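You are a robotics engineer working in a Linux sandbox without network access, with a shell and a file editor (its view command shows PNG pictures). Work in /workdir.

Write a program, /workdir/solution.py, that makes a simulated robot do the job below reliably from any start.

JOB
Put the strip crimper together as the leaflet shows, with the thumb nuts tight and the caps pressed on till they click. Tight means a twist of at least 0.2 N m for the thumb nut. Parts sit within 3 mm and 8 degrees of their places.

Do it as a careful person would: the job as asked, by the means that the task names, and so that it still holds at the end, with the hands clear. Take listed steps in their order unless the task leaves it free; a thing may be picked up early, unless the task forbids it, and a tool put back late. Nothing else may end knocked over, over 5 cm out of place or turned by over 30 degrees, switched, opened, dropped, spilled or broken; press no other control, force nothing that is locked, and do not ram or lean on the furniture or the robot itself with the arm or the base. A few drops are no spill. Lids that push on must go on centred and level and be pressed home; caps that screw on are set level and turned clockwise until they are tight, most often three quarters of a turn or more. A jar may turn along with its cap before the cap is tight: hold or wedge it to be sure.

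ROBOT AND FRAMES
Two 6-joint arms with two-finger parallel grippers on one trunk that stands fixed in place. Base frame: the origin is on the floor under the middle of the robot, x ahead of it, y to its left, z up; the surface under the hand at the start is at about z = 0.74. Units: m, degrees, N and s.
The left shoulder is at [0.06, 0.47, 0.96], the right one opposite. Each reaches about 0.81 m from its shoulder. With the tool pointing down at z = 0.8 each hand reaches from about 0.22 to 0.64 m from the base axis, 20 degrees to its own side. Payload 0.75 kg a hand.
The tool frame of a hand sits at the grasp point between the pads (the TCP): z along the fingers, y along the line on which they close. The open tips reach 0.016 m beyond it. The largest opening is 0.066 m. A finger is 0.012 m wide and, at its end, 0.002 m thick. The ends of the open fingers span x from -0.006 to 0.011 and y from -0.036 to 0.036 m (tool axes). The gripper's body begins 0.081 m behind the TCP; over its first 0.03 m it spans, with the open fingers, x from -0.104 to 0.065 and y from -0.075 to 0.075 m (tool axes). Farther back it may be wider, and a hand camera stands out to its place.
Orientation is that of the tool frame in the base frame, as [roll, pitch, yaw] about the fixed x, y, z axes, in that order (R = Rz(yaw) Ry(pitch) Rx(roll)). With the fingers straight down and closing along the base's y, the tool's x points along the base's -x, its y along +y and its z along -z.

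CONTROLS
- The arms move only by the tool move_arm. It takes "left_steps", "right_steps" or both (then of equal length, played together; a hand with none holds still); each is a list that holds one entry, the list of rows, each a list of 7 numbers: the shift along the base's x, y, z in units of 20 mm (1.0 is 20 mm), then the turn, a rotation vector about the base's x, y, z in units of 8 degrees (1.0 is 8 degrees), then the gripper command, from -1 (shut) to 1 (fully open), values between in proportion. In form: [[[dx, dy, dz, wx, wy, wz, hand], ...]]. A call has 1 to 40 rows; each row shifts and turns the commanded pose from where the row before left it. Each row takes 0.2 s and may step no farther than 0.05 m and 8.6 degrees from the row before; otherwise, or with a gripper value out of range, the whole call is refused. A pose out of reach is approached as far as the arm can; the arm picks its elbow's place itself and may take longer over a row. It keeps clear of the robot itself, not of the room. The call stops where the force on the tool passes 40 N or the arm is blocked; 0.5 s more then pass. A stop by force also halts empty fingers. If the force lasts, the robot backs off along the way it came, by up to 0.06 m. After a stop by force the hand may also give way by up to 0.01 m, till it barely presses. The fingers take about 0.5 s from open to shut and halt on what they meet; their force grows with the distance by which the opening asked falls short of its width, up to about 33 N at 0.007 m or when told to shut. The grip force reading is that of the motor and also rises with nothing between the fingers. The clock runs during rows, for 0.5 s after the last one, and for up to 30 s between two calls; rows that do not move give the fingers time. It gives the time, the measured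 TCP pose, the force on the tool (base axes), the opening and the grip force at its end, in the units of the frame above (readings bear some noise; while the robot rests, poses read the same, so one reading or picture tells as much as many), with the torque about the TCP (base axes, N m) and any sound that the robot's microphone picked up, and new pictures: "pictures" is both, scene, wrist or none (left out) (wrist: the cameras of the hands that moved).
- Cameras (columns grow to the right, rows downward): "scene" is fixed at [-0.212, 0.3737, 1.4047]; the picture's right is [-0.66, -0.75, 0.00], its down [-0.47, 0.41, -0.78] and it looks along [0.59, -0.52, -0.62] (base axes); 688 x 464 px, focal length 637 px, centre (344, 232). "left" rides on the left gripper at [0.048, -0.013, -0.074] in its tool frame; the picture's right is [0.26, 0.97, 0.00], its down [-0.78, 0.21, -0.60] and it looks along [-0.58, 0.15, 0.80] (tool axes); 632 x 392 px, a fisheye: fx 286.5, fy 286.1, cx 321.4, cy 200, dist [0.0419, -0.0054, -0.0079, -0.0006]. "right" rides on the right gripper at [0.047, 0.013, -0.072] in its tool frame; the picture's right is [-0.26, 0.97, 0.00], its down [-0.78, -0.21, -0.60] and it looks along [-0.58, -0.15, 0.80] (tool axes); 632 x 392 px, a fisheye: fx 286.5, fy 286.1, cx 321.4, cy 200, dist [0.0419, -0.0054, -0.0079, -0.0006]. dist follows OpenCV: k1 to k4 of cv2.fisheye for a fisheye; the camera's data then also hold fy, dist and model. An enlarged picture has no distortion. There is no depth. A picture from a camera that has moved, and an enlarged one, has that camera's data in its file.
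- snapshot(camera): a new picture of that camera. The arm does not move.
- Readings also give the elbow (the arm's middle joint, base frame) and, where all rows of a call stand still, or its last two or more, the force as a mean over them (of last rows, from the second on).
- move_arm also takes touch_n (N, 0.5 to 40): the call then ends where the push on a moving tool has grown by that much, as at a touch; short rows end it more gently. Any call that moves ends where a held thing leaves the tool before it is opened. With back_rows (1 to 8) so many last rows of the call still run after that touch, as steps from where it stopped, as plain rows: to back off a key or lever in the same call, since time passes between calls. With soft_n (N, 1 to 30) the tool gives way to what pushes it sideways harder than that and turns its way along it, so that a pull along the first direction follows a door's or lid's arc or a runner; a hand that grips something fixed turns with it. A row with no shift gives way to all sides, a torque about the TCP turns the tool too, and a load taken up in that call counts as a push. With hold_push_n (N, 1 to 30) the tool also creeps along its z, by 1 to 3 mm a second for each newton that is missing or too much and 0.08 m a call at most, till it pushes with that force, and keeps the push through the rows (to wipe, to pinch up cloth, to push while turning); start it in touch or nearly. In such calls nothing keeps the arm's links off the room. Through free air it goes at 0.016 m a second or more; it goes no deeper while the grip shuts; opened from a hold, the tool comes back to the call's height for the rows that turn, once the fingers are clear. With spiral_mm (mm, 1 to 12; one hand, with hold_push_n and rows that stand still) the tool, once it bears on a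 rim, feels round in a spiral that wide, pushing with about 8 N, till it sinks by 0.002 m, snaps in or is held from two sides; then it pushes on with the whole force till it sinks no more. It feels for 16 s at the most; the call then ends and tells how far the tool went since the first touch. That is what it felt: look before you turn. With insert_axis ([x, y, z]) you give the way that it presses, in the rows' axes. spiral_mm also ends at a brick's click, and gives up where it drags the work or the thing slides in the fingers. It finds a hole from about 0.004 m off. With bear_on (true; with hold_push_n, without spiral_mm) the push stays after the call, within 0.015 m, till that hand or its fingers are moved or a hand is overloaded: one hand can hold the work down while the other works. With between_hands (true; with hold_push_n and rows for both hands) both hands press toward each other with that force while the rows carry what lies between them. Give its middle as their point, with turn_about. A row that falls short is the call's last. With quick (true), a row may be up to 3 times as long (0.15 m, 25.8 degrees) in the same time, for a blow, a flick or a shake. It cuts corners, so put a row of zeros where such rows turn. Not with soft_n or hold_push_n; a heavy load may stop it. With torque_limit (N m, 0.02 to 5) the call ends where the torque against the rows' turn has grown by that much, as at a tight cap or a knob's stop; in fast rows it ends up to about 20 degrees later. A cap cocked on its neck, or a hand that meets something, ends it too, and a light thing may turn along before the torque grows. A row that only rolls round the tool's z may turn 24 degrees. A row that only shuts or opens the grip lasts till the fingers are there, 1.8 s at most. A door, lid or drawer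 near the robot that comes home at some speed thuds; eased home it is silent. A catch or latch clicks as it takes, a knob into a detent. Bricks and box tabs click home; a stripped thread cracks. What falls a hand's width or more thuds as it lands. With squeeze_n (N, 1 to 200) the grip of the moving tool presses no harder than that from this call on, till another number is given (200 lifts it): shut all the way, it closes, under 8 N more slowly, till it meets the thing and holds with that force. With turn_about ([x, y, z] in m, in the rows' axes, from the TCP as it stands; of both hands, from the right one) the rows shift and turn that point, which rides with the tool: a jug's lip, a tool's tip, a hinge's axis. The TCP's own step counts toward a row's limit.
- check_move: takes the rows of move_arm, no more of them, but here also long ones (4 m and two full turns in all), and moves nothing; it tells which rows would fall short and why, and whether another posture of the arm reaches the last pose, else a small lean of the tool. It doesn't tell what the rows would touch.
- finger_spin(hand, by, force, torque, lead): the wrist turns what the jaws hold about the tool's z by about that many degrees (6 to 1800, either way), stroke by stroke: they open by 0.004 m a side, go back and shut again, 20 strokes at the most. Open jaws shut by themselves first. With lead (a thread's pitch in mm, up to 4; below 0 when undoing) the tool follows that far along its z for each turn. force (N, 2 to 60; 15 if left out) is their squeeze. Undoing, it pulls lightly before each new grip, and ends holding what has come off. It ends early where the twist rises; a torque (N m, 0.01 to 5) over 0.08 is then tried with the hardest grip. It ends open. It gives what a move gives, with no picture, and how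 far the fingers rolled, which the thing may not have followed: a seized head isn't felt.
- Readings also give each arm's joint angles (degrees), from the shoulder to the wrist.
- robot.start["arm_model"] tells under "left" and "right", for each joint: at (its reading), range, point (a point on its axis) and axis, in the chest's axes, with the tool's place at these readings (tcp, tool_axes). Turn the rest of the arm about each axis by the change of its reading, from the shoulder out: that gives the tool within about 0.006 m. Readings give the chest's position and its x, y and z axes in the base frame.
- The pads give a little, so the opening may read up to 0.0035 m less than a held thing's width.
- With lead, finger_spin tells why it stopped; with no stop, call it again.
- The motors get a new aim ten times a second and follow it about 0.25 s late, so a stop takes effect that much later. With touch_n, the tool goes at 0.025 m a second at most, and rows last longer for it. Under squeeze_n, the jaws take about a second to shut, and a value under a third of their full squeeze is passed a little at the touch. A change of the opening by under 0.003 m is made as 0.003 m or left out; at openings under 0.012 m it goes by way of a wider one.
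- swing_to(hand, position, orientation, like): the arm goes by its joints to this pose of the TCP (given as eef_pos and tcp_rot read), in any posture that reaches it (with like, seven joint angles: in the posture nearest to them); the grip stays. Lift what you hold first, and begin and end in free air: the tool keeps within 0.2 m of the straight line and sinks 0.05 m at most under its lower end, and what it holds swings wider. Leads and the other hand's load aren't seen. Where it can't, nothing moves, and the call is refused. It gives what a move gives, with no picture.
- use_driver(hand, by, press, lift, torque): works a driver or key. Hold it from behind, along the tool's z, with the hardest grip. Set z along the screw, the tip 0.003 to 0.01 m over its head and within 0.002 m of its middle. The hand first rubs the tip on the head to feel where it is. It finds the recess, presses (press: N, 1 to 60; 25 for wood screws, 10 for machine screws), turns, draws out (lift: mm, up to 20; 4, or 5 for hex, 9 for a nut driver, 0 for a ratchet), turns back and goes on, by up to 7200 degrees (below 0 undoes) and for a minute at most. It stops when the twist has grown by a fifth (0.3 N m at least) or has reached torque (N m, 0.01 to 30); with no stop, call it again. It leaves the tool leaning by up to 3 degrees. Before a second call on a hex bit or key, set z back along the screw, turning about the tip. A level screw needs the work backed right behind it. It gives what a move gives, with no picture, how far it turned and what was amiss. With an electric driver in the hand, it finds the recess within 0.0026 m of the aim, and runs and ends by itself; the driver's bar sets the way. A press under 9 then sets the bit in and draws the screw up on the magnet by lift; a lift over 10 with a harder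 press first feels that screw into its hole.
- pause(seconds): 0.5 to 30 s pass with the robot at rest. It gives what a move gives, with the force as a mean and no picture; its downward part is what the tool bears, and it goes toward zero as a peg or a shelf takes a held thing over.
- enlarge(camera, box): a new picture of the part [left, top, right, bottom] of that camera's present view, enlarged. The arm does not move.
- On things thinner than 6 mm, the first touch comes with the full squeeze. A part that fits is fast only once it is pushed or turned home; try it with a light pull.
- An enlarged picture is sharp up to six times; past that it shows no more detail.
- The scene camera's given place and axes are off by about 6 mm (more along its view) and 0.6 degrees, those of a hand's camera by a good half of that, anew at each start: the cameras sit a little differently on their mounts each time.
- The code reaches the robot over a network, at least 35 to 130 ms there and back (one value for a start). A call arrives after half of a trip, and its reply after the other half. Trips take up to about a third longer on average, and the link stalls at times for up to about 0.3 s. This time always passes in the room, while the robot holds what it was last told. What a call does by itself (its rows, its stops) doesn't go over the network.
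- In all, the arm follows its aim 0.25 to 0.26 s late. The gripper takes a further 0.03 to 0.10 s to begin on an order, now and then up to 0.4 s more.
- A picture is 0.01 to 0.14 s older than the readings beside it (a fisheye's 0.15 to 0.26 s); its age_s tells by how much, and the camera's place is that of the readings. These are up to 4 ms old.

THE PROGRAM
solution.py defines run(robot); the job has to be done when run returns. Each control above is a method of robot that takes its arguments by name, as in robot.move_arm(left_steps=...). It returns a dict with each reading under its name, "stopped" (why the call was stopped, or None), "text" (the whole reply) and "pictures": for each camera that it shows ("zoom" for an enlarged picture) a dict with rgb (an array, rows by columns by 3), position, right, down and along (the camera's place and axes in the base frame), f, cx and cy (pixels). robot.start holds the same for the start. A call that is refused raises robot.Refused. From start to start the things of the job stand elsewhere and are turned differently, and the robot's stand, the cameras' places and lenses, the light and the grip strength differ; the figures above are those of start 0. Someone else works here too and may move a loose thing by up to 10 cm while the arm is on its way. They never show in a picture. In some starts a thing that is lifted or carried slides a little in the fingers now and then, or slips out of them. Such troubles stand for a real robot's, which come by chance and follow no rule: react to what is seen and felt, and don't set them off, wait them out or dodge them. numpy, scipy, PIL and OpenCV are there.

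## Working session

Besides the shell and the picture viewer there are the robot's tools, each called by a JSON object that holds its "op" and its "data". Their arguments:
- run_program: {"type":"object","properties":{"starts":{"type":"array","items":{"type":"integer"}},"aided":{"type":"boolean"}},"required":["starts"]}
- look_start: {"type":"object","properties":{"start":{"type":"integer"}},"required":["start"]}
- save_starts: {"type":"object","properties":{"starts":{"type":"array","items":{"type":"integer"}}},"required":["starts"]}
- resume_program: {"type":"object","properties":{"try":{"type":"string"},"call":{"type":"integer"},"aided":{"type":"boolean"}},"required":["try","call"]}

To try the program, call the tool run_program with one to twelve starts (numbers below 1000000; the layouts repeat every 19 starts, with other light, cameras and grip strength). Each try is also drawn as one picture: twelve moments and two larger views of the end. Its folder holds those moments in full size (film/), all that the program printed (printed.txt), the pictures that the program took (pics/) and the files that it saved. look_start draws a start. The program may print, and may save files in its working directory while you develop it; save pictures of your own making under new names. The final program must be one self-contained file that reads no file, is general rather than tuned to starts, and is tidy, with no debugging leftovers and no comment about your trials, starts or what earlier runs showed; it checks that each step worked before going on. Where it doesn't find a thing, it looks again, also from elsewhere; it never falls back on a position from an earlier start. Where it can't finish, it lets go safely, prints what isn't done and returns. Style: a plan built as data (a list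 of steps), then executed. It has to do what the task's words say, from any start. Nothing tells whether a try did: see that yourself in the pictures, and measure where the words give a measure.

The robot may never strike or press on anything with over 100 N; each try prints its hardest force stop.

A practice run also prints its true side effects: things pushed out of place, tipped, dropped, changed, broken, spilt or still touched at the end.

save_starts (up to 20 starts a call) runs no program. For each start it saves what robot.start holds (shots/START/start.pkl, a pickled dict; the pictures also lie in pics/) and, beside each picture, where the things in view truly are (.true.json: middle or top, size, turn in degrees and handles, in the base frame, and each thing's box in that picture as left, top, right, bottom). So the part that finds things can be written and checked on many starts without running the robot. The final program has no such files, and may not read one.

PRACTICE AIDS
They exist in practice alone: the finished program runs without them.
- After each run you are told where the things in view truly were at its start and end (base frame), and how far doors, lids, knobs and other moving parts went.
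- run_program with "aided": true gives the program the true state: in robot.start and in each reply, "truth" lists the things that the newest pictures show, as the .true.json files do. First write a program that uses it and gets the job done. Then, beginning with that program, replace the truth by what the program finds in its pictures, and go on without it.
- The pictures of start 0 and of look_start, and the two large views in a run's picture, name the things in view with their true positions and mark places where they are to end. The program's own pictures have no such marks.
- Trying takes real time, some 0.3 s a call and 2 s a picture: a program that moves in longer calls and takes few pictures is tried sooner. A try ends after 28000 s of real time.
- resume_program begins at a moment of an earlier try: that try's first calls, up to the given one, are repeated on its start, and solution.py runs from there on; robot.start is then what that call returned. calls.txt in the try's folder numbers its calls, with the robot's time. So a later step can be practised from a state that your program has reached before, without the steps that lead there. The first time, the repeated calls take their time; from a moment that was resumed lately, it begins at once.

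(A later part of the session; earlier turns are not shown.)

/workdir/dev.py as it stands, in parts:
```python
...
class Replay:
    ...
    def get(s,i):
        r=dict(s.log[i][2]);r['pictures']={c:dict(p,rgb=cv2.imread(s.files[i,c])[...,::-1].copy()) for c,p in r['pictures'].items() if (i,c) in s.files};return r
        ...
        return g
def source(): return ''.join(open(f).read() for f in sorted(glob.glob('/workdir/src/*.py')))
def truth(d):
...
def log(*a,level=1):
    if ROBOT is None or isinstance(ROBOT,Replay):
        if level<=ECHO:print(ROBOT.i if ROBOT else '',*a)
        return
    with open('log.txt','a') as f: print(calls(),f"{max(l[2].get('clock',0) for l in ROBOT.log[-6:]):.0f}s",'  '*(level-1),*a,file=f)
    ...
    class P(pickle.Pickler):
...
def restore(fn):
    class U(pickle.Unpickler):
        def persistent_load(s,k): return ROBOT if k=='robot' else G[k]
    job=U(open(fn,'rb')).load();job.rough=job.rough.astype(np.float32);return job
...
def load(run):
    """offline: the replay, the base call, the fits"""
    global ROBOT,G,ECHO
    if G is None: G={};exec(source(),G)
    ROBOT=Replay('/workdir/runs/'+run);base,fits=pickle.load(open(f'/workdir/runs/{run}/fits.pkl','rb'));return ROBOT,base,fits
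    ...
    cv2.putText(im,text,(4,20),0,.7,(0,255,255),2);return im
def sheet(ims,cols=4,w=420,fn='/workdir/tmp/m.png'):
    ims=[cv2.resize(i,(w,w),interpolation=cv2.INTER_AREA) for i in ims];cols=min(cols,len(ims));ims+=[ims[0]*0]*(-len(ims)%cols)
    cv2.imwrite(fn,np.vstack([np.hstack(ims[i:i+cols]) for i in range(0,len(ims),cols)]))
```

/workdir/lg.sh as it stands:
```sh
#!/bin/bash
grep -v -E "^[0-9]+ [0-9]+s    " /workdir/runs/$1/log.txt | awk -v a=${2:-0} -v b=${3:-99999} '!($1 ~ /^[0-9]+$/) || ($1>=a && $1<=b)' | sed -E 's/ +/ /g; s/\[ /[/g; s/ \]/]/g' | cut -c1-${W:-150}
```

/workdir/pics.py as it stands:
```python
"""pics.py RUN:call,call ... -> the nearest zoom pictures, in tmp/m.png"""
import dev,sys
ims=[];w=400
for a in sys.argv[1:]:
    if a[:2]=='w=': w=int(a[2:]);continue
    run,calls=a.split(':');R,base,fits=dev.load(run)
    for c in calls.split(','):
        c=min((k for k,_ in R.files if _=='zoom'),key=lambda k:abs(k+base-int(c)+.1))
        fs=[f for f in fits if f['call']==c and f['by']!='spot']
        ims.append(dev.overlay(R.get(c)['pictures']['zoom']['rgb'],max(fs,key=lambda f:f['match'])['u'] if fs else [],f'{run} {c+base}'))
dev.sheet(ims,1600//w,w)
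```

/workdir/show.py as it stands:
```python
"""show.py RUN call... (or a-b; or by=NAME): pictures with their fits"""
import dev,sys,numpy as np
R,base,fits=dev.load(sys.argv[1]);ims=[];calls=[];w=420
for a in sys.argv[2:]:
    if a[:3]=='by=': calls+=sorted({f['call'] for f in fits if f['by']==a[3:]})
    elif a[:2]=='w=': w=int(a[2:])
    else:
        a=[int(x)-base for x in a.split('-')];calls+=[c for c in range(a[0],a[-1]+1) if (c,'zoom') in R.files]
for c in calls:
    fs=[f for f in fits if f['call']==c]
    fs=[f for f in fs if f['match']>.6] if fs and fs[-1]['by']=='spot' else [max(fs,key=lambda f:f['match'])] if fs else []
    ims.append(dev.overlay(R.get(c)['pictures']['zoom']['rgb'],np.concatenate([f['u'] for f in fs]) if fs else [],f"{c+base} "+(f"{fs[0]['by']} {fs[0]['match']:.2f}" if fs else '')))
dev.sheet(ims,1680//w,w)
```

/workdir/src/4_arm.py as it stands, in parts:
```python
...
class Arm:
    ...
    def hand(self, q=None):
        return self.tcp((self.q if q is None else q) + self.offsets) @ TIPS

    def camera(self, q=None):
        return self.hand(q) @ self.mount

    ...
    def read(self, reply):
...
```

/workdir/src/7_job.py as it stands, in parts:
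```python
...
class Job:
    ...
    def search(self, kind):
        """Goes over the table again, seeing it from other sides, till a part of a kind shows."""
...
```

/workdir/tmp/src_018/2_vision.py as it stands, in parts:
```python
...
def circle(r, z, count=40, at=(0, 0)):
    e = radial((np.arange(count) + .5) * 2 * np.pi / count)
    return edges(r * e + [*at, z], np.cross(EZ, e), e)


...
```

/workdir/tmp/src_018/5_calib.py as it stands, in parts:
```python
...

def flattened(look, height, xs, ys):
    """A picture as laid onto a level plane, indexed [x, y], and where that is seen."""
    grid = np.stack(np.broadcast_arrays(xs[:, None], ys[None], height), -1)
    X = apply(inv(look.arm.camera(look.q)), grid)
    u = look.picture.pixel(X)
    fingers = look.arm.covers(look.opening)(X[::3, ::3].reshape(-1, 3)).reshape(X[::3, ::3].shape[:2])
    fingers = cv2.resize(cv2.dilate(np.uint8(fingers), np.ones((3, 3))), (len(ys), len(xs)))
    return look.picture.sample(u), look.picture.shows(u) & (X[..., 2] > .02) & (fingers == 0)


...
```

```bash
cd /workdir; cat >> dev.py <<'E'
def first_job(run):
    R,base,fits=load(run);ck=sorted(glob.glob(f'/workdir/runs/{run}/ck_*.pkl'),key=lambda f:int(f.split('_')[-1][:-4]))
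    return R,restore(ck[0]),int(ck[0].split('_')[-1][:-4]),fits
def job_at(run,call):
    R,base,fits=load(run);ck=sorted(glob.glob(f'/workdir/runs/{run}/ck_*.pkl'),key=lambda f:int(f.split('_')[-1][:-4]))
    return R,restore([c for c in ck if int(c.split('_')[-1][:-4])<=call][-1]),fits
def look_at(R,job,c):
    """the look of call c, with the job's arms"""
    side=R.log[c][1]['camera'];arm=getattr(job,side)
    r=next(R.log[i][2] for i in range(c-1,-1,-1) if R.log[i][2].get(side+'_eef_pos'));arm.read(r)
    return G['Look'](arm,arm.q,arm.opening,G['Picture'](R.get(c)['pictures']['zoom']))
def survey_looks(R,job,end):
    cs=[c for c in range(end+1) if R.log[c][0]=='enlarge'];cs=[c for c in cs if R.log[c][1]['box'][2]-R.log[c][1]['box'][0]==260]
    return [look_at(R,job,c) for c in cs]
RUNS=['017_start0','017_start1','019_start192','017_start3','019_start194','017_start5','019_start196','017_start7','017_start8','019_start199','019_start200','019_start201','019_start202','019_start203','019_start204','017_start15','017_start16','019_start207','019_start208']
E
cat > tmp/mos.py <<'E'
import sys;sys.path.insert(0,'/workdir')
import dev,numpy as np,cv2
ims=[]
for run in dev.RUNS:
    R,job,end,fits=dev.first_job(run);G=dev.G
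    looks=dev.survey_looks(R,job,end)[:12]
    xs,ys=np.arange(.15,.7,.001),np.arange(-.75,.45,.001)
    best=np.full((len(xs),len(ys)),9.);im=np.zeros(best.shape+(3,))
    for look in looks:
        rgb,seen=G['flattened'](look,.748,xs,ys);e=look.arm.camera(look.q)[:3,3]
        d=np.hypot(xs[:,None]-e[0],ys[None]-e[1]);d[~seen]=9;m=d<best;im[m]=rgb[m];best[m]=d[m]
    im=np.ascontiguousarray(im[::-1,::-1,::-1]).astype(np.uint8)
    for arm in job.arms: cv2.circle(im,(int((.45-arm.shoulder[1])*1000),int((.7-arm.shoulder[0])*1000)),563,(255,0,255),1)
    cv2.putText(im,run,(5,25),0,.9,(0,255,255),2);cv2.imwrite(f'tmp/mos_{run}.png',im)
    ims.append(cv2.resize(im,None,fx=.55,fy=.55,interpolation=cv2.INTER_AREA))
ims+=[ims[0]*0]*2
cv2.imwrite('tmp/m.png',np.vstack([np.hstack(ims[i:i+3]) for i in range(0,21,3)]))
E
time python3 tmp/mos.py
```

```text
real	0m36.869s
user	0m59.200s
sys	0m1.414s
```

View /workdir/tmp/m.png

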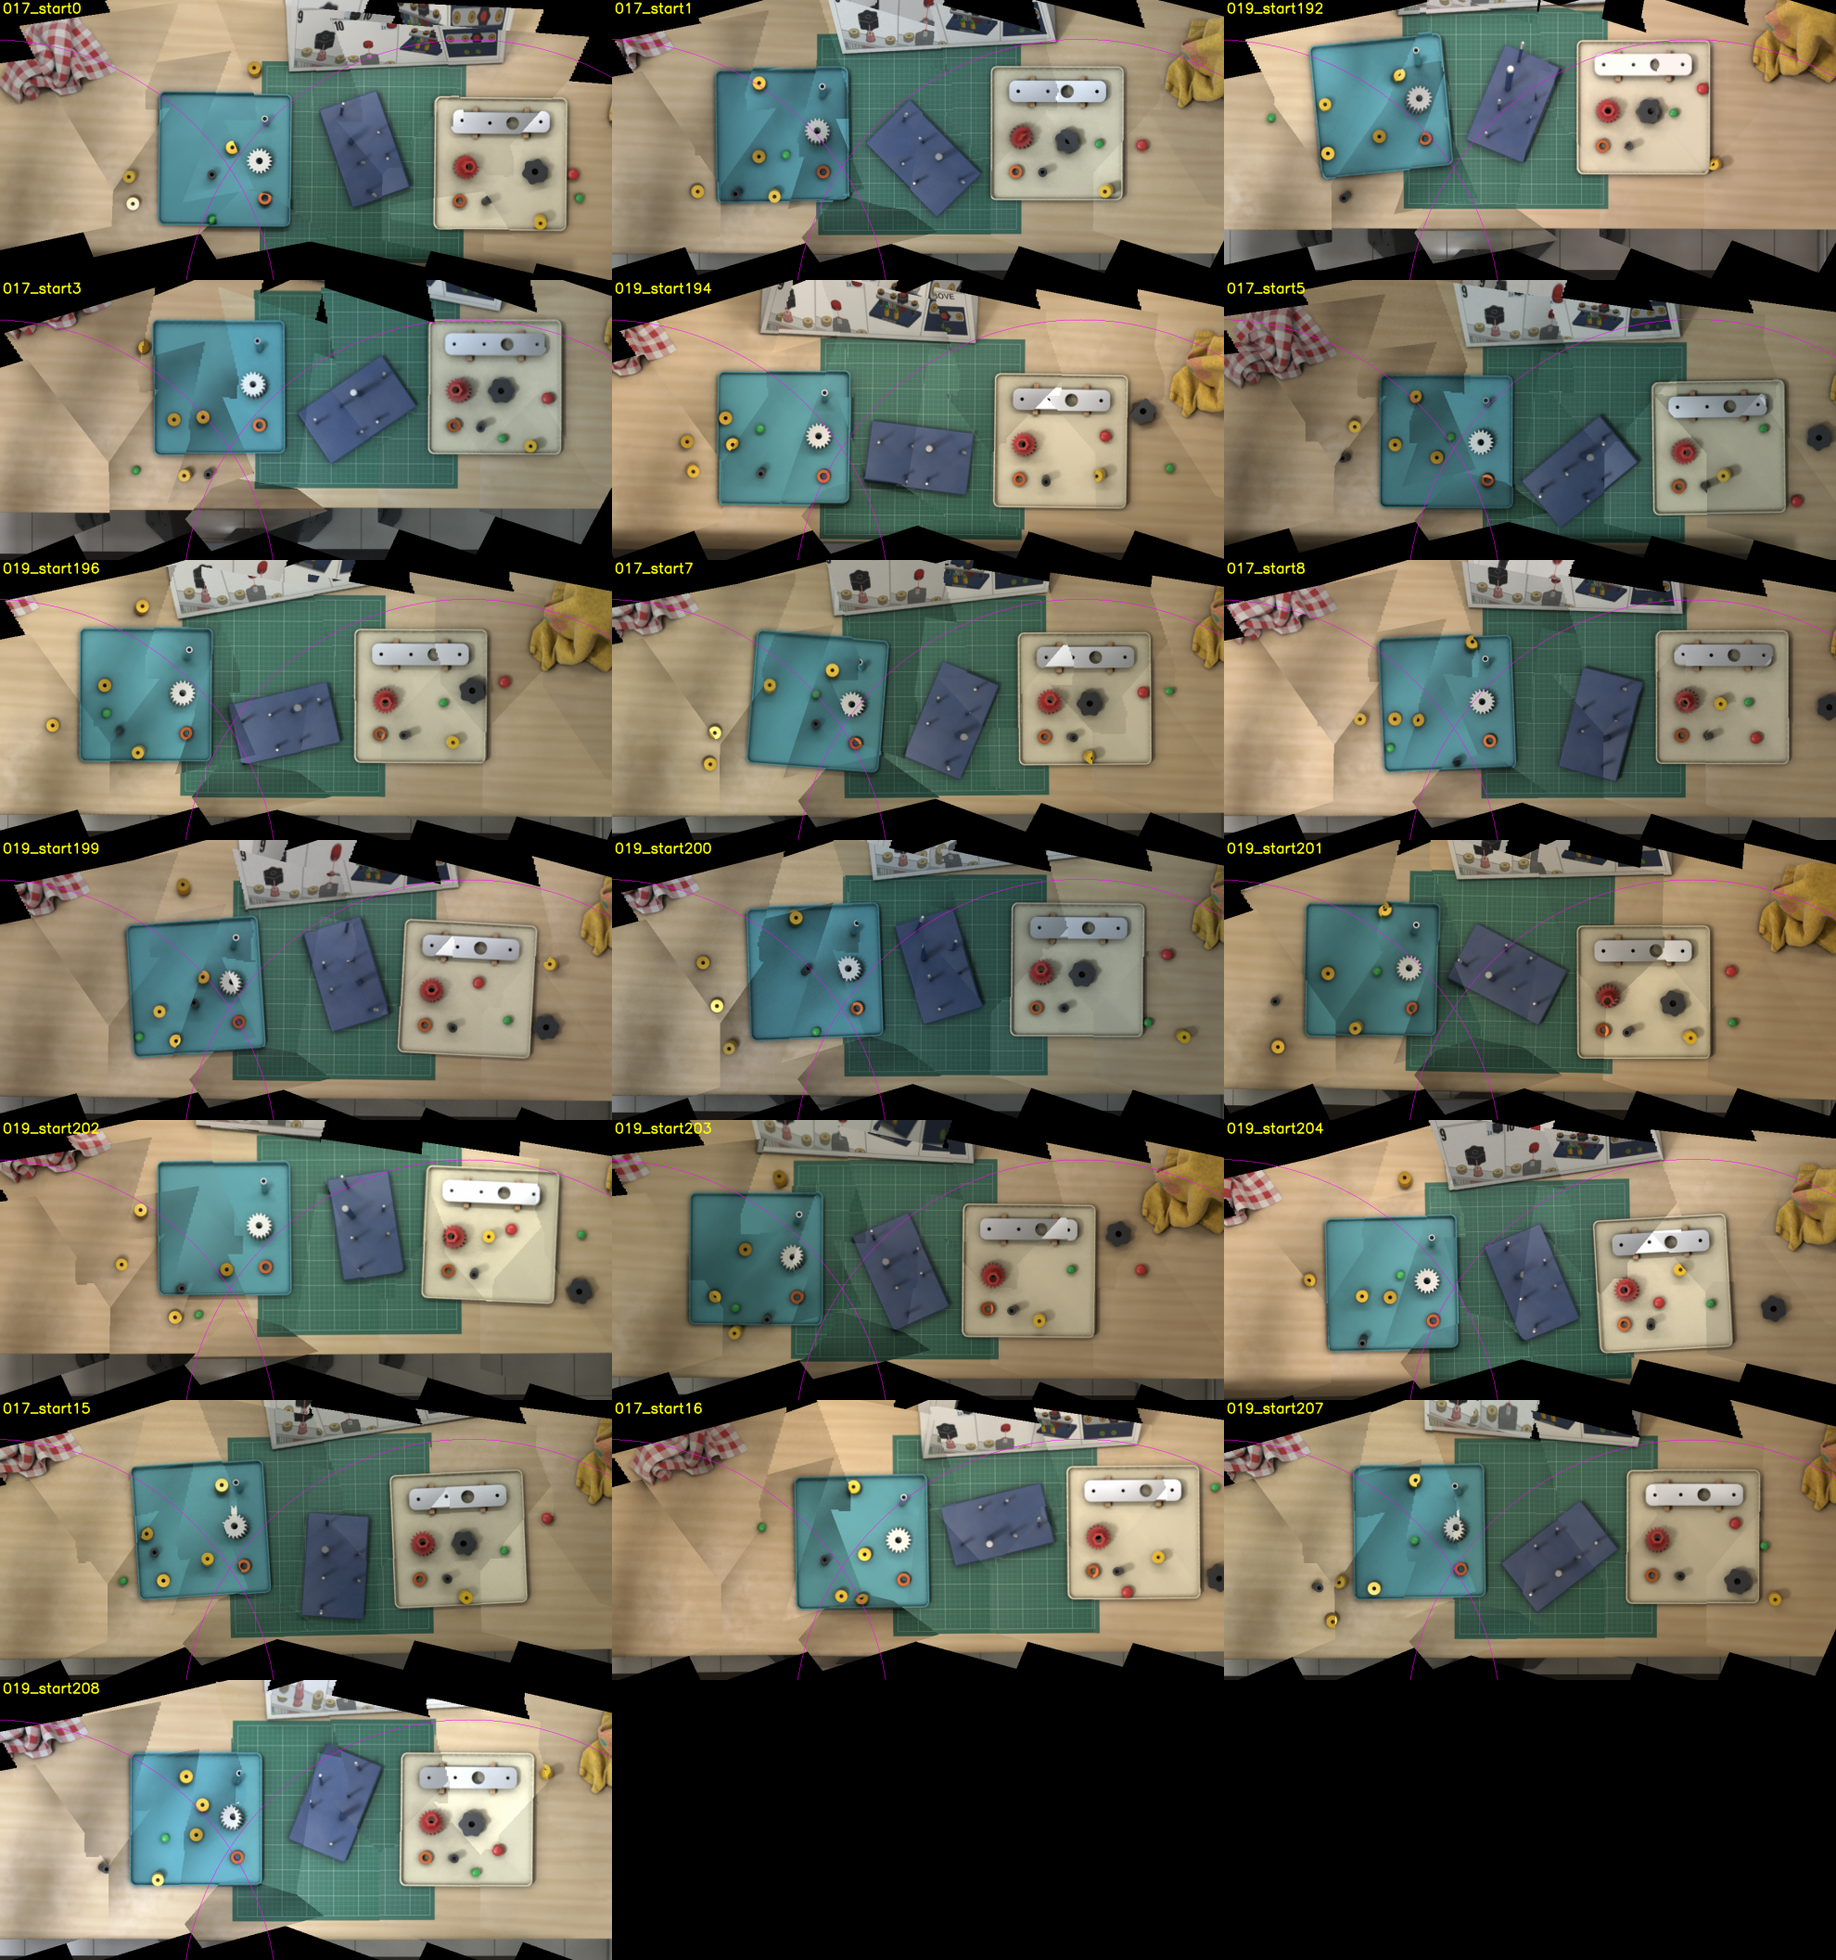

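```bash
cd /workdir; python3 - <<'E'
import dev,numpy as np
for run,cs in ('019_start194',(687,711,712)),('019_start196',(614,638,659,660)):
    R,job,fits=dev.job_at(run,cs[0]);G=dev.G
    for c in cs:
        r=R.log[c][2];print(run,c,r['text'][:330].replace('\n',' | '))
        arm=job.left;arm.read(r);X=G['apply'](arm.hand(),G['hand_points'](.025));print('   tips',arm.hand()[:3,3],'minx',X[X[:,0].argmin()],r['left_elbow'],r['left_tcp_rot'])
E
W=200 ./lg.sh 019_start194 1025 1060; W=200 ./lg.sh 019_start192 700 730
```

```text
019_start194 687 clock: 856.3 | left_eef_pos: [0.2342, -0.0323, 0.7637] | left_tcp_rot: [175.9, -0.1, 134.9] | left_ft_force: [0.3, 0.8, 3.3] | left_moment: [0.26, 0.12, 0.03] | left_opening: 0.0247 | left_grasp_force: 32.3 | left_joint angles: [72.2, 51.5, 0.0, 65.8, -4.0, 64.9, 28.8] | left_elbow: [0.143, 0.211, 1.0998] | right_eef_pos: [0.2985, -0.4183, 0.9672
   tips [ 0.2382 -0.0375  0.7508] minx [ 0.1423 -0.0557  0.8475] [0.143, 0.211, 1.0998] [175.9, -0.1, 134.9]
019_start194 711 clock: 891.5 | left_eef_pos: [0.2285, -0.0879, 0.7962] | left_tcp_rot: [174.2, 11.7, 105.7] | left_ft_force: [0.8, -1.0, 3.6] | left_moment: [0.23, 0.11, 0.06] | left_opening: 0.0247 | left_grasp_force: 32.9 | left_joint angles: [75.2, 49.5, 0.0, 63.8, -7.3, 55.3, 5.0] | left_elbow: [0.128, 0.2122, 1.1089] | left hand out of reach, approached as 
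   tips [ 0.2374 -0.0944  0.7842] minx [ 0.1346 -0.0463  0.8617] [0.128, 0.2122, 1.1089] [174.2, 11.7, 105.7]
019_start194 712 clock: 892.9 | left_eef_pos: [0.2283, -0.0866, 0.7942] | left_tcp_rot: [174.2, 11.5, 105.7] | left_ft_force: [-0.3, 4.2, 3.5] | left_moment: [0.18, 0.07, 0.03] | left_opening: 0.0247 | left_grasp_force: 33.3 | left_joint angles: [75.2, 49.6, 0.0, 64.0, -7.3, 55.2, 5.1] | left_elbow: [0.128, 0.2122, 1.1089] | left hand out of reach, approached as 
   tips [ 0.2371 -0.093   0.7822] minx [ 0.1344 -0.0452  0.8599] [0.128, 0.2122, 1.1089] [174.2, 11.5, 105.7]
019_start196 614 clock: 831.9 | left_eef_pos: [0.2702, 0.041, 0.7619] | left_tcp_rot: [179.7, -1.7, 120.1] | left_ft_force: [-0.6, -1.6, 13.8] | left_moment: [0.29, 0.04, -0.04] | left_opening: 0.0244 | left_grasp_force: 33.2 | left_joint angles: [64.0, 42.0, 0.0, 85.2, -0.3, 54.6, 4.2] | left_elbow: [0.1672, 0.2501, 1.1429] | right_eef_pos: [0.2996, -0.4218, 0.9
   tips [0.2693 0.0378 0.7466] minx [0.1741 0.055  0.8441] [0.1672, 0.2501, 1.1429] [179.7, -1.7, 120.1]
019_start196 638 clock: 872.8 | left_eef_pos: [0.2631, -0.1202, 0.772] | left_tcp_rot: [179.2, 26.0, 130.5] | left_ft_force: [-3.7, 14.8, 8.8] | left_moment: [-0.07, 0.56, -0.2] | left_opening: 0.0244 | left_grasp_force: 32.9 | left_joint angles: [74.6, 54.0, 0.0, 63.0, -17.6, 40.9, 36.4] | left_elbow: [0.1339, 0.202, 1.0881] | right_eef_pos: [0.294, -0.4275, 0.9
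   tips [ 0.2645 -0.1291  0.7587] minx [ 0.1435 -0.1008  0.8172] [0.1339, 0.202, 1.0881] [179.2, 26.0, 130.5]
019_start196 659 clock: 905.0 | left_eef_pos: [0.2053, 0.0282, 0.8238] | left_tcp_rot: [179.8, -1.9, 101.3] | left_ft_force: [1.9, -3.7, 4.3] | left_moment: [0.22, 0.2, 0.03] | left_opening: 0.0248 | left_grasp_force: 33.0 | left_joint angles: [72.0, 33.3, 0.0, 87.7, -0.5, 60.9, -6.5] | left_elbow: [0.126, 0.2661, 1.1778] | left hand out of reach, approached as f
   tips [0.2044 0.0254 0.8084] minx [0.1196 0.0723 0.9059] [0.126, 0.2661, 1.1778] [179.8, -1.9, 101.3]
019_start196 660 clock: 908.0 | left_eef_pos: [0.2054, 0.0292, 0.8231] | left_tcp_rot: [179.8, -2.1, 101.4] | left_ft_force: [0.6, -1.9, 3.4] | left_moment: [0.28, 0.17, 0.03] | left_opening: 0.0248 | left_grasp_force: 33.2 | left_joint angles: [71.9, 33.3, 0.0, 87.8, -0.6, 61.0, -6.4] | left_elbow: [0.1268, 0.2659, 1.178] | left hand out of reach, approached as 
   tips [0.2045 0.0265 0.8077] minx [0.1197 0.0728 0.9054] [0.1268, 0.2659, 1.178] [179.8, -2.1, 101.4]
1025 1360s close 0.96 [-0.5 0.4 -0.7]
1034 1369s TROUBLE something is in the way of the fingers at the thumb nut
1038 1374s base 0.95 218 [-0.01 0.03 -0.02 0.36 0.19 0.83] sd [0.09 0.07 0.29]
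1038 1374s base 0.95 218 [-0.01 0.03 -0.02 0.35 0.19 0.83] sd [0.09 0.07 0.29]
1038 1374s base 0.09 220 [0.04 0.01 -0.74 63.79 -26.04 -0.01] sd [0.58 0.36 1.81]
1038 1374s base 0.12 224 [0.04 0.01 -1.7 61.26 -26.3 -0.11] sd [0.67 0.39 1.95]
1040 1376s base 0.93 192 [0.02 -0. 0.19 0.15 0.29 -1.01] sd [0.12 0.09 0.31]
1041 1376s check 0.03 [0. 0. -3.7 0. -0.1 -0.1]
1042 1376s check 0.05 [0. -0. -0.2 -0. -0.2 13.7]
1042 1376s far 0.506
1044 1379s grasp thumb nut right yaw 121 lean 0 cost 2.4
1048 1384s close 0.9 [-0.7 -1.4 0.]
1057 1393s TROUBLE something is in the way of the fingers at the thumb nut
1057 1393s TROUBLE it found no way there; nothing moved
1057 1393s TROUBLE it found no way there; nothing moved
1057 1393s TROUBLE it found no way there; nothing moved
1057 1393s TROUBLE it found no way there; nothing moved
1057 1393s TROUBLE it found no way there; nothing moved
1057 1393s TROUBLE it found no way there; nothing moved
702 888s gone thumb nut [0.323 0.007 0.749]
706 896s spot [0.32 -0.195 0.74] 8.4
706 896s grasp thumb nut left yaw -35 lean 44 cost 1.7
709 902s close 0.86 [1. 2.7 1.6]
717 911s shut [-0.5 0.5 -0.2] opening 0.0243 33.3
718 912s TROUBLE no way to set the thumb nut down
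720 915s spot [0.32 -0.195 0.74] 9.3
720 915s TROUBLE no way to set the thumb nut down
721 916s spot [0.32 -0.195 0.74] 9.3
721 916s TROUBLE no way to set the thumb nut down
722 917s spot [0.32 -0.195 0.74] 9.3
722 917s TROUBLE no way to set the thumb nut down
723 918s spot [0.32 -0.195 0.74] 9.3
723 918s TROUBLE no way to set the thumb nut down
724 919s spot [0.32 -0.195 0.74] 9.3
724 919s TROUBLE no way to set the thumb nut down
725 920s spot [0.32 -0.195 0.74] 9.2
725 920s TROUBLE no way to set the thumb nut down
726 921s spot [0.32 -0.195 0.74] 9.2
726 921s TROUBLE no way to set the thumb nut down
727 922s spot [0.32 -0.195 0.74] 9.2
```

```bash
cd /workdir; s(){ grep -E "^[0-9]+ " runs/019_start$1/log.txt | awk -v a=$2 -v b=$3 '$1>=a && $1<=b' | grep -v follow | sed -E 's/ +/ /g; s/\[ /[/g; s/ \]/]/g' | cut -c1-140; echo; }; s 194 458 470; s 201 418 430;  s 204 396 408; s 192 370 383; s 199 690 700; s 199 800 808; s 201 1015 1023; s 202 780 790; s 203 1028 1036; s 208 676 686
```

```text
461 579s grasp guide roller right yaw 70 lean 0 cost 0.0
464 582s close 0.93 [-0.5 -0.1 -0.3]
465 584s place [-2.18 -3.12 -2.35]
466 585s place [1.2 0.25 0.63]
467 586s place [-0.2 -0.53 -0.07]
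468 587s down [-0.6 -0.1 -17.3]
469 588s down [-0. 0.7 -16.7]
470 589s down [-0.4 0.4 -15.6]
470 589s TROUBLE something is in the way of the fingers at the guide roller

420 542s spot [0.28 0.03 0.74] 0.7
420 542s grasp guide roller left yaw -40 lean 0 cost 0.0
423 545s close 0.92 [1. 0.9 -0.9]
424 547s place [0.82 -0.54 -0.15]
425 548s down [-0.8 -0.9 1.3]
426 549s down [1.2 0.1 1.3]
427 550s down [-1.2 -0.4 -1.5]
428 552s down [0.4 0.1 1.3]
429 552s down [-1.1 -0.2 -0.3]
430 554s down [-2.5 -0.1 -1.7]
430 554s TROUBLE something is in the way of the fingers at the guide roller

397 498s check 0.9 [0. -0.1 0. 0.4 -0.3 -0.3]
397 498s === step 8 guide roller
397 498s far 0.531
401 504s spot [0.23 -0.03 0.74] 0.8
401 504s grasp guide roller left yaw -40 lean 0 cost 0.0
404 507s close 0.98 [0.2 0.9 0.1]
405 508s place [-0.45 0.06 0.27]
406 510s down [1.3 0.7 -0.1]
407 511s down [1.3 -0.1 0.7]
408 512s down [-0.3 -0.2 -3.4]
408 512s TROUBLE something is in the way of the fingers at the guide roller

372 481s spot [0.33 0.005 0.74] 4.6
372 481s grasp plain roller left yaw -44 lean 13 cost 1.1
376 486s close 0.98 [-0.2 1. -0.8]
377 487s place [-1.1 0.23 -1.08]
378 488s down [-1.1 -0.2 0.3]
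379 489s down [-0.2 -0.1 0.8]
380 490s down [1.1 0.7 0.4]
381 491s down [0.3 0.5 0.9]
382 492s down [1.9 -0.3 -0.4]
383 493s down [3.9 -0.4 0.]
383 493s TROUBLE something is in the way of the fingers at the plain roller

690 855s gate 0.053 from [-0.1 -0.3 1.7] dip [-0.7 -0.3 -1.6] to [0.5 0.1 -3.7] [2.5 0.9 1.7]
693 857s held 0.97 176 moved [0.2 -0.1 -0.2 0. 0.1 -0.] at [-2.64 -0.15 7.17] axis [-0.3 0.1]
694 860s stroke False [0.9 -0.1 46.1] [-7.8 -4.6 7.2] [] 
698 865s down [-1. -1.1 -5.6]
699 867s down [1.7 -1.6 -2.8]
700 868s down [1.7 -1.7 -2.8]
700 868s TROUBLE something is in the way of the fingers at the thumb nut

802 1015s down [16.2 13.4 -2.2]
803 1017s down [15. 13.8 -2.5]
804 1018s down [14. 14. -2.3]
805 1019s down [13.5 14.1 -2.4]
806 1020s down [13.6 13.9 -2.4]
807 1021s down [12.1 13.9 -2.7]
808 1022s TROUBLE something is in the way of the fingers at the thumb nut

1018 1367s down [-1.9 0.4 3.8]
1019 1369s down [-0.6 1.2 1.4]
1020 1370s down [0.7 0.7 -1.3]
1021 1371s down [-1.1 1.1 1.1]
1022 1372s down [-1.9 -0.2 1.1]
1023 1373s down [-3.2 1.3 4.5]
1023 1373s TROUBLE something is in the way of the fingers at the thumb nut

780 965s stroke False [-1.2 -0.1 45.5] [-0.3 -0.9 0.] [] 
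784 971s down [0.3 -0.1 -1.7]
785 972s down [0.3 -1.2 1.2]
786 973s down [-0.3 -0.3 -0.9]
787 974s down [-1.4 -1.4 1.]
788 975s down [0.7 -0.7 -0.6]
789 976s down [2.1 -0.9 -2.8]
790 977s TROUBLE something is in the way of the fingers at the thumb nut

1030 1387s down [0.3 -0.7 -1.4]
1031 1388s down [1.1 0.1 -1.3]
1032 1389s down [0.8 0. -1.1]
1033 1390s down [-1.2 -0.7 0.3]
1034 1391s down [1.5 0.2 0.1]
1035 1392s down [0.9 -0.2 -2.6]
1036 1393s TROUBLE something is in the way of the fingers at the thumb nut

677 884s stroke True [9.2 4.1 41.2] [-7.6 -3.9 0.8] [] 
681 889s down [16.8 19.2 -2.3]
682 890s down [15.8 19.5 -2.3]
683 891s down [15.5 19.7 -2.2]
684 892s down [15.5 19.6 -2.2]
685 893s down [15.4 19.5 -2.3]
686 894s down [14.4 19.4 -2.5]
686 894s TROUBLE something is in the way of the fingers at the thumb nut
```

```bash
cd /workdir; W=150 ./lg.sh 019_start202 760 858 | cut -c1-130
```

```text
760 938s held 0.94 178 moved [-0. 0. 0.1 -0. -0. -0.] at [-2.4 -0.14 6.4] axis [0.4 0.4]
761 938s base 1.0 53 [-0. -0.02 0.18 -0.13 0.33 -0.02] sd [0.12 0.43 0.99]
767 945s gate 0.053 from [-0.1 0.3 1.8] dip [0.4 0.3 -1.7] to [-0.3 0.1 -4.4] [2.1 0.5 4.4]
770 947s held 0.96 178 moved [0.2 -0.3 0.4 0. -0.1 0.1] at [-2.33 -0.19 6.35] axis [0.5 0.7]
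771 950s stroke False [-1.3 -0.3 45.1] [-8.6 -5.2 16.1] [] 
779 961s shut [0.1 0.2 -0.5] opening 0.0245 32.6
780 965s stroke False [-1.2 -0.1 45.5] [-0.3 -0.9 0.] [] 
790 977s TROUBLE something is in the way of the fingers at the thumb nut
794 984s base 0.81 260 [0.01 0.05 -0.16 -1.4 -0.71 -0.02] sd [0.09 0.07 0.28]
794 984s base 0.82 260 [0.01 0.05 -0.16 -1.4 -0.71 -0.02] sd [0.09 0.07 0.28]
794 984s base 0.11 250 [-0.07 -0.01 -4.24 -66.8 -33.14 -0.59] sd [0.29 0.27 0.99]
794 984s base 0.18 284 [-0.07 -0. -5.98 -71.59 -37.4 0.09] sd [0.2 0.25 0.68]
796 986s base 0.8 241 [-0.01 0.03 -0. 1.21 0. -0.06] sd [0.14 0.09 0.27]
797 986s check 0.97 [-0. -0.1 2.5 -0.6 -0.1 4.1]
800 989s close 0.97 [-0.2 0.5 -0.3]
803 994s shut [-0.6 0.3 -0.4] opening 0.0245 33.3
804 996s stroke False [-1.5 0.1 44.3] [-1. -1.1 -0.3] [] 
809 1004s shut [-0.5 0.7 -0.2] opening 0.0245 33.3
810 1007s stroke False [-0.9 0.5 43.9] [7.4 4.4 0.] [] 
815 1015s shut [0.5 0.6 -0.4] opening 0.0245 33.0
816 1019s stroke False [-1.7 -0.1 43.2] [1.5 1.1 -0.4] [] 
822 1028s shut [0.2 0.1 -0.3] opening 0.0245 32.8
823 1032s stroke False [-1.7 -0.5 42.3] [-0.5 0.2 -1.1] [] 
830 1042s shut [-0.5 0.3 0.7] opening 0.0245 32.7
831 1046s stroke False [-1.2 0. 41.5] [2.8 1.2 0.9] [] 
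836 1053s shut [-0.4 0.4 0.3] opening 0.0245 32.6
838 1058s stroke True [-2.1 15.6 42.9] [2.1 0.5 -1.3] [] 
842 1063s TROUBLE the thumb nut is not where it was
846 1071s base 0.13 260 [0.01 -0. 0.35 -0.99 0.48 -0.26] sd [0.31 0.24 1.12]
846 1071s base 0.42 330 [-0.01 0. -6.79 6.49 8.54 0.22] sd [0.21 0.08 0.44]
846 1071s base 0.12 256 [-0.06 -0.1 -9. -53.01 -15.2 -0.18] sd [0.36 0.24 1.23]
846 1071s base 0.13 254 [-0.07 -0.09 -5.01 -50.29 -10.23 0.2] sd [0.3 0.26 0.99]
848 1073s base 0.14 243 [0. 0. -0.16 1.21 2.51 0.38] sd [0.28 0.26 1.]
848 1073s base 0.45 306 [-0. -0. -6.79 2.05 9.06 0.72] sd [0.22 0.09 0.47]
848 1073s base 0.18 257 [-0.06 -0.1 -6.1 -50.27 -12.45 0.02] sd [0.32 0.25 1.09]
848 1073s base 0.21 248 [-0.06 -0.1 -7.52 -51.43 -6.61 -0.16] sd [0.28 0.25 0.93]
850 1077s base 0.11 254 [-0. 0.01 0.77 0.41 0.32 0.54] sd [0.35 0.24 1.22]
850 1077s base 0.42 345 [-0.01 0.02 -6.8 7.96 8.64 0.47] sd [0.2 0.08 0.43]
850 1077s base 0.14 257 [-0.07 -0.1 -9.88 -46.3 -16.88 0.09] sd [0.32 0.29 0.99]
850 1077s base 0.23 256 [-0.07 -0.09 -8.99 -46.54 -18.01 0.45] sd [0.35 0.29 0.94]
850 1077s TROUBLE the base is not to be seen
853 1080s base 0.14 257 [-0. 0. -0.65 1.88 1.67 0.24] sd [0.28 0.25 0.91]
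853 1080s base 0.46 325 [-0.02 0.01 -6.85 6.04 8.41 0.27] sd [0.23 0.08 0.45]
853 1080s base 0.17 256 [-0.06 -0.09 -7.93 -51.48 -16.22 0.53] sd [0.49 0.25 1.3]
853 1080s base 0.2 257 [-0.07 -0.09 -9.05 -51.6 -17.76 0.29] sd [0.41 0.36 1.19]
855 1083s base 0.14 245 [-0. 0. 0.16 1.1 2.5 0.66] sd [0.3 0.26 1.1]
855 1083s base 0.47 310 [-0. -0. -6.62 2.39 9.39 0.56] sd [0.23 0.09 0.49]
855 1083s base 0.18 257 [-0.06 -0.09 -6.05 -50.33 -12.27 0.46] sd [0.41 0.25 1.19]
855 1083s base 0.18 251 [-0.06 -0.09 -6.51 -51.58 -6.88 -0.65] sd [0.31 0.24 0.97]
857 1087s base 0.15 258 [0.01 0. 0.04 0.58 0.38 0.12] sd [0.3 0.22 1.09]
857 1087s base 0.43 376 [0.07 0.01 -6.83 12.13 7.75 0.59] sd [0.19 0.07 0.41]
857 1087s base 0.18 257 [-0.07 -0.09 -9.55 -47.73 -17.91 -0.34] sd [0.37 0.28 1.03]
857 1087s base 0.15 259 [-0.05 -0.1 -12.35 -50. -21.87 0.32] sd [0.29 0.27 1.03]
857 1087s TROUBLE the base is not to be seen
```

```bash
cd /workdir; cat > tmp/c.py <<'E'
import sys;sys.path.insert(0,'/workdir')
import dev,numpy as np,re
run=sys.argv[1];a,b=map(int,sys.argv[2:4]);side=sys.argv[4] if len(sys.argv)>4 else 'right'
R,job,fits=dev.job_at(run,a);G=dev.G;arm=getattr(job,side)
print('lag',(arm.lag/G['DEG']).T.round(2).tolist())
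for c in range(a,b+1):
    n,kw,r=R.log[c]
    if n=='enlarge': continue
    arm.read(r)
    extra=np.sum(np.array(kw[side+'_steps'][0]),0)[:6]*[20,20,20,8,8,8] if side+'_steps' in kw else kw
    print(c,n,(arm.hand()[:3,3]*1000).round(1),(arm.q/G['DEG']).round(1),arm.force,arm.twist,extra.round(1) if hasattr(extra,'round') else {k:np.round(v,4) for k,v in extra.items() if k in('position','orientation')},r['stopped'] or '')
E
python3 tmp/c.py 019_start202 835 841; python3 tmp/c.py 019_start208 673 683; python3 tmp/c.py 019_start199 794 803
```

```text
lag [[0.12, -0.74, -0.83, -0.02, 0.17, 0.1], [0.14, 0.98, 0.34, 0.05, 0.15, 0.15]]
836 move_arm [ 413. -258.  803.] [  30.3   23.8  105.8    2.    49.1 -158.4] [-1.9 -1.   0.3] 0.04 [ 0.4  0.4  0.2  0.1 -0.1 -0.2] 
837 move_arm [ 405.7 -241.5  804.4] [ 32.   23.7 105.6   2.4  48.4 115.2] [1.7 5.6 1.3] 0.09 [   0.     0.     0.     9.1   14.4 -315.3] stopped in row 14 (right hand): the torque grew by the amount asked; the commanded pose is now the measured one
838 swing_to [ 406.  -240.5  804.8] [ 32.1  23.8 105.4   2.5  48.5 115.2] [ 2.1  0.5 -1.3] 0.03 {'position': array([ 0.4129, -0.2423,  0.8297]), 'orientation': array([177.5868,  -3.2767,  95.1837])} 
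839 move_arm [ 406.5 -240.   804.9] [ 32.1  23.7 105.5   2.7  48.2 115. ] [-3.2 -1.6 -0.8] 0.02 [0.3 1.  0.4 0.1 0.  0. ] 
840 move_arm [ 406.6 -239.6  805. ] [ 32.1  23.8 105.4   2.7  48.3 115.1] [-3.2 -0.2 -1.2] 0.02 [ 0.5  0.4  0.1  0.2 -0.2  0.1] 
841 move_arm [ 415.5 -266.9  804.5] [  29.2   23.2  106.5    1.6   48.9 -157.1] [ -7.3 -14.3   1.3] -0.15 [  0.    0.    0.  -10.8 -18.1 272.1] 
lag [[0.17, -1.31, -0.2, 0.24, -0.18, 0.1], [0.16, 0.88, 0.26, 0.07, 0.24, 0.05]]
673 move_arm [ 473.8 -238.1  803.6] [  29.4   33.6   88.1    0.2   57.  -157.4] [-3.8 -2.7  1.7] -0.05 [-3.1 -0.4 -6.6 -1.3  0.6  0.2] 
674 move_arm [ 473.2 -237.5  802.6] [  29.4   33.8   88.     0.4   57.  -157.4] [-4.7 -3.1  2.2] 0.02 [ 0.5  0.1 -0.3  0.4  0.  -0.3] 
675 move_arm [ 473.1 -237.6  802.7] [  29.4   33.8   88.     0.5   57.2 -157.5] [-7.7 -4.  -0.6] 0.07 [ 1.9  0.5  6.2  0.2 -0.7  0.1] 
676 move_arm [ 459.6 -237.6  802.4] [29.8 33.8 88.1  0.5 58.5 29.2] [-6.7 -2.5  8.4] -0.18 [   0.     0.     0.    10.4    8.2 -315. ] stopped in row 10 (right hand): the torque grew by the amount asked; the commanded pose is now the measured one
677 swing_to [ 457.4 -237.7  802.5] [29.9 33.8 88.1  0.6 59.  29.4] [-7.6 -3.9  0.8] -0.04 {'position': array([ 0.4703, -0.2319,  0.8282]), 'orientation': array([ 179.2045,    0.5937, -179.6664])} 
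678 move_arm [ 456.  -237.5  802.6] [30.1 33.7 88.2  0.5 59.3 29.9] [-4.8 -2.4  1.6] -0.14 [-2.1  0.   0.1 -0.2  0.5 -0.1] 
679 move_arm [ 454.8 -237.9  802.7] [30.1 33.7 88.2  0.6 59.6 29.7] [-5.1 -2.8 -1.8] 0.06 [-1.4  0.2 -0.  -0.2  0.2 -0.4] 
680 move_arm [ 482.3 -258.4  804.8] [  27.1   33.8   87.5   -0.7   58.4 -155.4] [17.7  0.7 -2.5] -0.37 [  0.    0.    0.    0.4  -1.3 188. ] 
682 move_arm [ 481.3 -258.7  804.8] [  27.    32.5   90.    -0.3   55.3 -152.6] [22.5  3.7 -6.6] -0.14 [ 0.3 -1.7  4.5  1.6 -2.3 -5.1] 
683 move_arm [ 481.  -258.8  804.7] [  27.    32.5   89.8   -0.3   55.6 -152.2] [ 4.6 -6.1  0.9] -0.18 [ -4.    1.9 -10.8  -1.    1.8   0.7] 
lag [[-0.23, -0.86, -0.18, 0.67, -0.02, -1.11], [0.15, 0.87, 0.38, 0.05, 0.28, 0.44]]
794 move_arm [ 467.1 -246.3  803.8] [  29.8   32.2   90.9   -0.8   55.1 -157.9] [2.  0.4 3.1] 0.04 [-3.3 -0.  -7.6 -0.5  0.9  0.1] 
795 move_arm [ 466.4 -246.3  803.2] [  29.8   32.2   91.    -0.7   55.1 -157.9] [2.5 1.8 2.9] -0.02 [ 0.2 -0.9 -0.3  0.2  0.2 -0.4] 
796 move_arm [ 466.5 -246.2  803.2] [  29.8   32.2   91.1   -0.8   54.9 -157.8] [8.3 4.  2.2] 0.03 [ 2.3  0.9  7.2  0.4 -1.   0.1] 
797 move_arm [ 456.9 -250.9  803. ] [29.7 32.2 91.  -0.7 56.1 -7.1] [-2.7 -0.6  5.7] -0.34 [   0.     0.     0.    16.2    6.  -315.4] stopped in row 8 (right hand): the torque grew by the amount asked; the commanded pose is now the measured one
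798 swing_to [ 456.8 -250.9  803.1] [29.7 32.2 91.  -0.6 56.1 -7.4] [ 3.3  1.7 -0.3] 0.01 {'position': array([ 0.4677, -0.2395,  0.8284]), 'orientation': array([-179.1807,    1.9903, -142.887 ])} 
799 move_arm [ 456.7 -250.9  803.2] [29.7 32.2 91.1 -0.6 56.1 -7.4] [3.1 1.5 0.5] -0.01 [-0.1 -0.1  0.1  0.1  0.1  0.2] 
800 move_arm [ 456.5 -250.8  803.2] [29.7 32.1 91.1 -0.6 56.1 -7.3] [ 2.8  1.7 -2.1] -0.01 [-0.1 -0.   0.1  0.   0.   0. ] 
801 move_arm [ 476.7 -261.1  804.9] [  27.8   32.2   90.6   -1.2   55.1 -156. ] [11.3  0.1 -6. ] -0.27 [  0.    0.    0.   -5.3  -1.7 150.5] 
803 move_arm [ 475.5 -261.5  805.1] [  27.8   31.3   92.2   -1.2   53.2 -152.6] [24.6  7.3 -7.4] -0.26 [-4.1  2.   4.6  0.9 -1.4 -3.7] 
```

```bash
cd /workdir; python3 - <<'E'
import dev,numpy as np,re,glob
R,job,fits=dev.job_at('019_start194',711)
print(R.log[711][2]['text'][-700:]);print(R.log[1056][2]['text'][-500:])
rows=[]
for f in glob.glob('runs/019_*/log.txt'):
    L=open(f).read().split('\n');prev=None;last=np.zeros(6)
    for i,l in enumerate(L):
        m=re.search(r'follow (\d+) err \[(.*?)\] way \[(.*?)\]',l)
        if not m: continue
        e=np.array(m[2].split(),float);w=np.array(m[3].split(),float)
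        tag=L[i-1].split()[2] if len(L[i-1].split())>2 else ''
        rows.append((tag,int(m[1]),e,w,last.copy()));last=np.where(w!=0,w,last)
np.set_printoptions(precision=3,suppress=True)
for tag in 'down','place':
    S=[r for r in rows if r[0]==tag and r[1]==1 and r[3].any() and abs(r[2]).max()<1]
    E=np.array([r[2] for r in S]);W=np.array([r[3] for r in S]);P=np.array([r[4] for r in S])
    print(tag,len(S))
    for k in range(6):
        for name,m in ('same',(W[:,k]==P[:,k])&(W[:,k]!=0)),('rev',(W[:,k]==-P[:,k])&(W[:,k]!=0)),('still',W[:,k]==0):
            v=E[m,k]*np.where(W[m,k]==0,P[m,k],W[m,k]);print('  j',k,name,m.sum(),'mean %.3f sd %.3f'%(v.mean(),v.std()),end=' |')
        print()
E
```

```text
 32.9
left_joint angles: [75.2, 49.5, 0.0, 63.8, -7.3, 55.3, 5.0]
left_elbow: [0.128, 0.2122, 1.1089]
left hand out of reach, approached as far as the arm can: row 3 (row 3: the arm would meet the robot's body; short by 0.018 m and 0.0 degrees)
right_eef_pos: [0.2941, -0.4222, 0.9678]
right_tcp_rot: [180.0, -0.3, -179.0]
right_ft_force: [2.0, 0.1, -1.7]
right_moment: [0.07, -0.01, -0.03]
right_opening: 0.066
right_grasp_force: 0.1
right_joint angles: [11.5, -19.7, 0.0, 128.1, 0.1, 71.9, 10.4]
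right_elbow: [0.016, -0.4791, 1.2631]
left joints allow a turn about the tool's z of: [180.0, 0.0]
chest position: [-0.0001, -0.0, 0.9601]
chest axes: [[1.0, 0.0, 0.0], [0.0, 1.0, 0.0], [0.0, 0.0, 1.0]]
lbow: [-0.003, 0.485, 1.2589]
right_eef_pos: [0.2197, -0.0113, 0.8029]
right_tcp_rot: [177.1, -2.2, -59.5]
right_ft_force: [2.1, 4.1, 2.9]
right_moment: [-0.21, 0.21, -0.05]
right_opening: 0.0369
right_grasp_force: 0.1
right_joint angles: [70.7, 39.9, 0.0, 79.9, 0.2, 63.8, -49.8]
right_elbow: [0.139, -0.245, 1.1521]
right joints allow a turn about the tool's z of: [0.0, -110.0]
chest position: [-0.0001, -0.0, 0.9601]
chest axes: [[1.0, 0.0, 0.0], [0.0, 1.0, 0.0], [0.0, 0.0, 1.0]]
stops so far: 1
down 861
  j 0 same 121 mean -0.049 sd 0.101 |  j 0 rev 68 mean -0.084 sd 0.101 |  j 0 still 672 mean 0.002 sd 0.040 |
  j 1 same 364 mean -0.045 sd 0.141 |  j 1 rev 269 mean 0.014 sd 0.202 |  j 1 still 228 mean 0.006 sd 0.044 |
  j 2 same 45 mean -0.382 sd 0.308 |  j 2 rev 10 mean -0.528 sd 0.210 |  j 2 still 806 mean -0.013 sd 0.155 |
  j 3 same 347 mean -0.012 sd 0.174 |  j 3 rev 299 mean -0.015 sd 0.174 |  j 3 still 215 mean -0.003 sd 0.128 |
  j 4 same 375 mean -0.038 sd 0.241 |  j 4 rev 358 mean -0.006 sd 0.274 |  j 4 still 128 mean -0.003 sd 0.188 |
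  j 5 same 153 mean -0.055 sd 0.254 |  j 5 rev 131 mean -0.034 sd 0.297 |  j 5 still 577 mean -0.001 sd 0.178 |
place 780
  j 0 same 94 mean -0.026 sd 0.124 |  j 0 rev 54 mean -0.047 sd 0.122 |  j 0 still 632 mean 0.001 sd 0.036 |
  j 1 same 176 mean -0.028 sd 0.134 |  j 1 rev 216 mean -0.006 sd 0.184 |  j 1 still 388 mean 0.005 sd 0.036 |
  j 2 same 4 mean -0.235 sd 0.456 |  j 2 rev 4 mean -0.458 sd 0.317 |  j 2 still 772 mean 0.015 sd 0.119 |
  j 3 same 270 mean 0.015 sd 0.158 |  j 3 rev 304 mean -0.017 sd 0.167 |  j 3 still 206 mean 0.019 sd 0.104 |
  j 4 same 327 mean 0.020 sd 0.214 |  j 4 rev 360 mean 0.018 sd 0.222 |  j 4 still 93 mean 0.029 sd 0.156 |
  j 5 same 86 mean -0.025 sd 0.255 |  j 5 rev 123 mean -0.024 sd 0.249 |  j 5 still 571 mean 0.013 sd 0.146 |
```

```bash
cd /workdir; grep -n "green cap" runs/019_start200/log.txt | head -3; W=120 ./lg.sh 019_start200 405 420; python3 pics.py 019_start200:411,414 019_start207:438,441 019_start202:157 019_start203:622 w=530
```

```text
523:408 509s  === step 9 green cap
527:411 513s  grasp green cap right yaw -50 lean 0 cost 5.4
550:428 532s  grasp green cap right yaw -30 lean 0 cost 5.4
408 509s check 0.91 [0.1 -0. 0. 0.6 -0.1 -0.3]
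408 509s === step 9 green cap
408 509s far 0.56
411 513s grasp green cap right yaw -50 lean 0 cost 5.4
414 517s close 1 [-0.3 -0.2 0.7]
418 522s TROUBLE the right arm was stopped: stopped in row 2 (right hand): the force on the tool passed its limit at 40 
```

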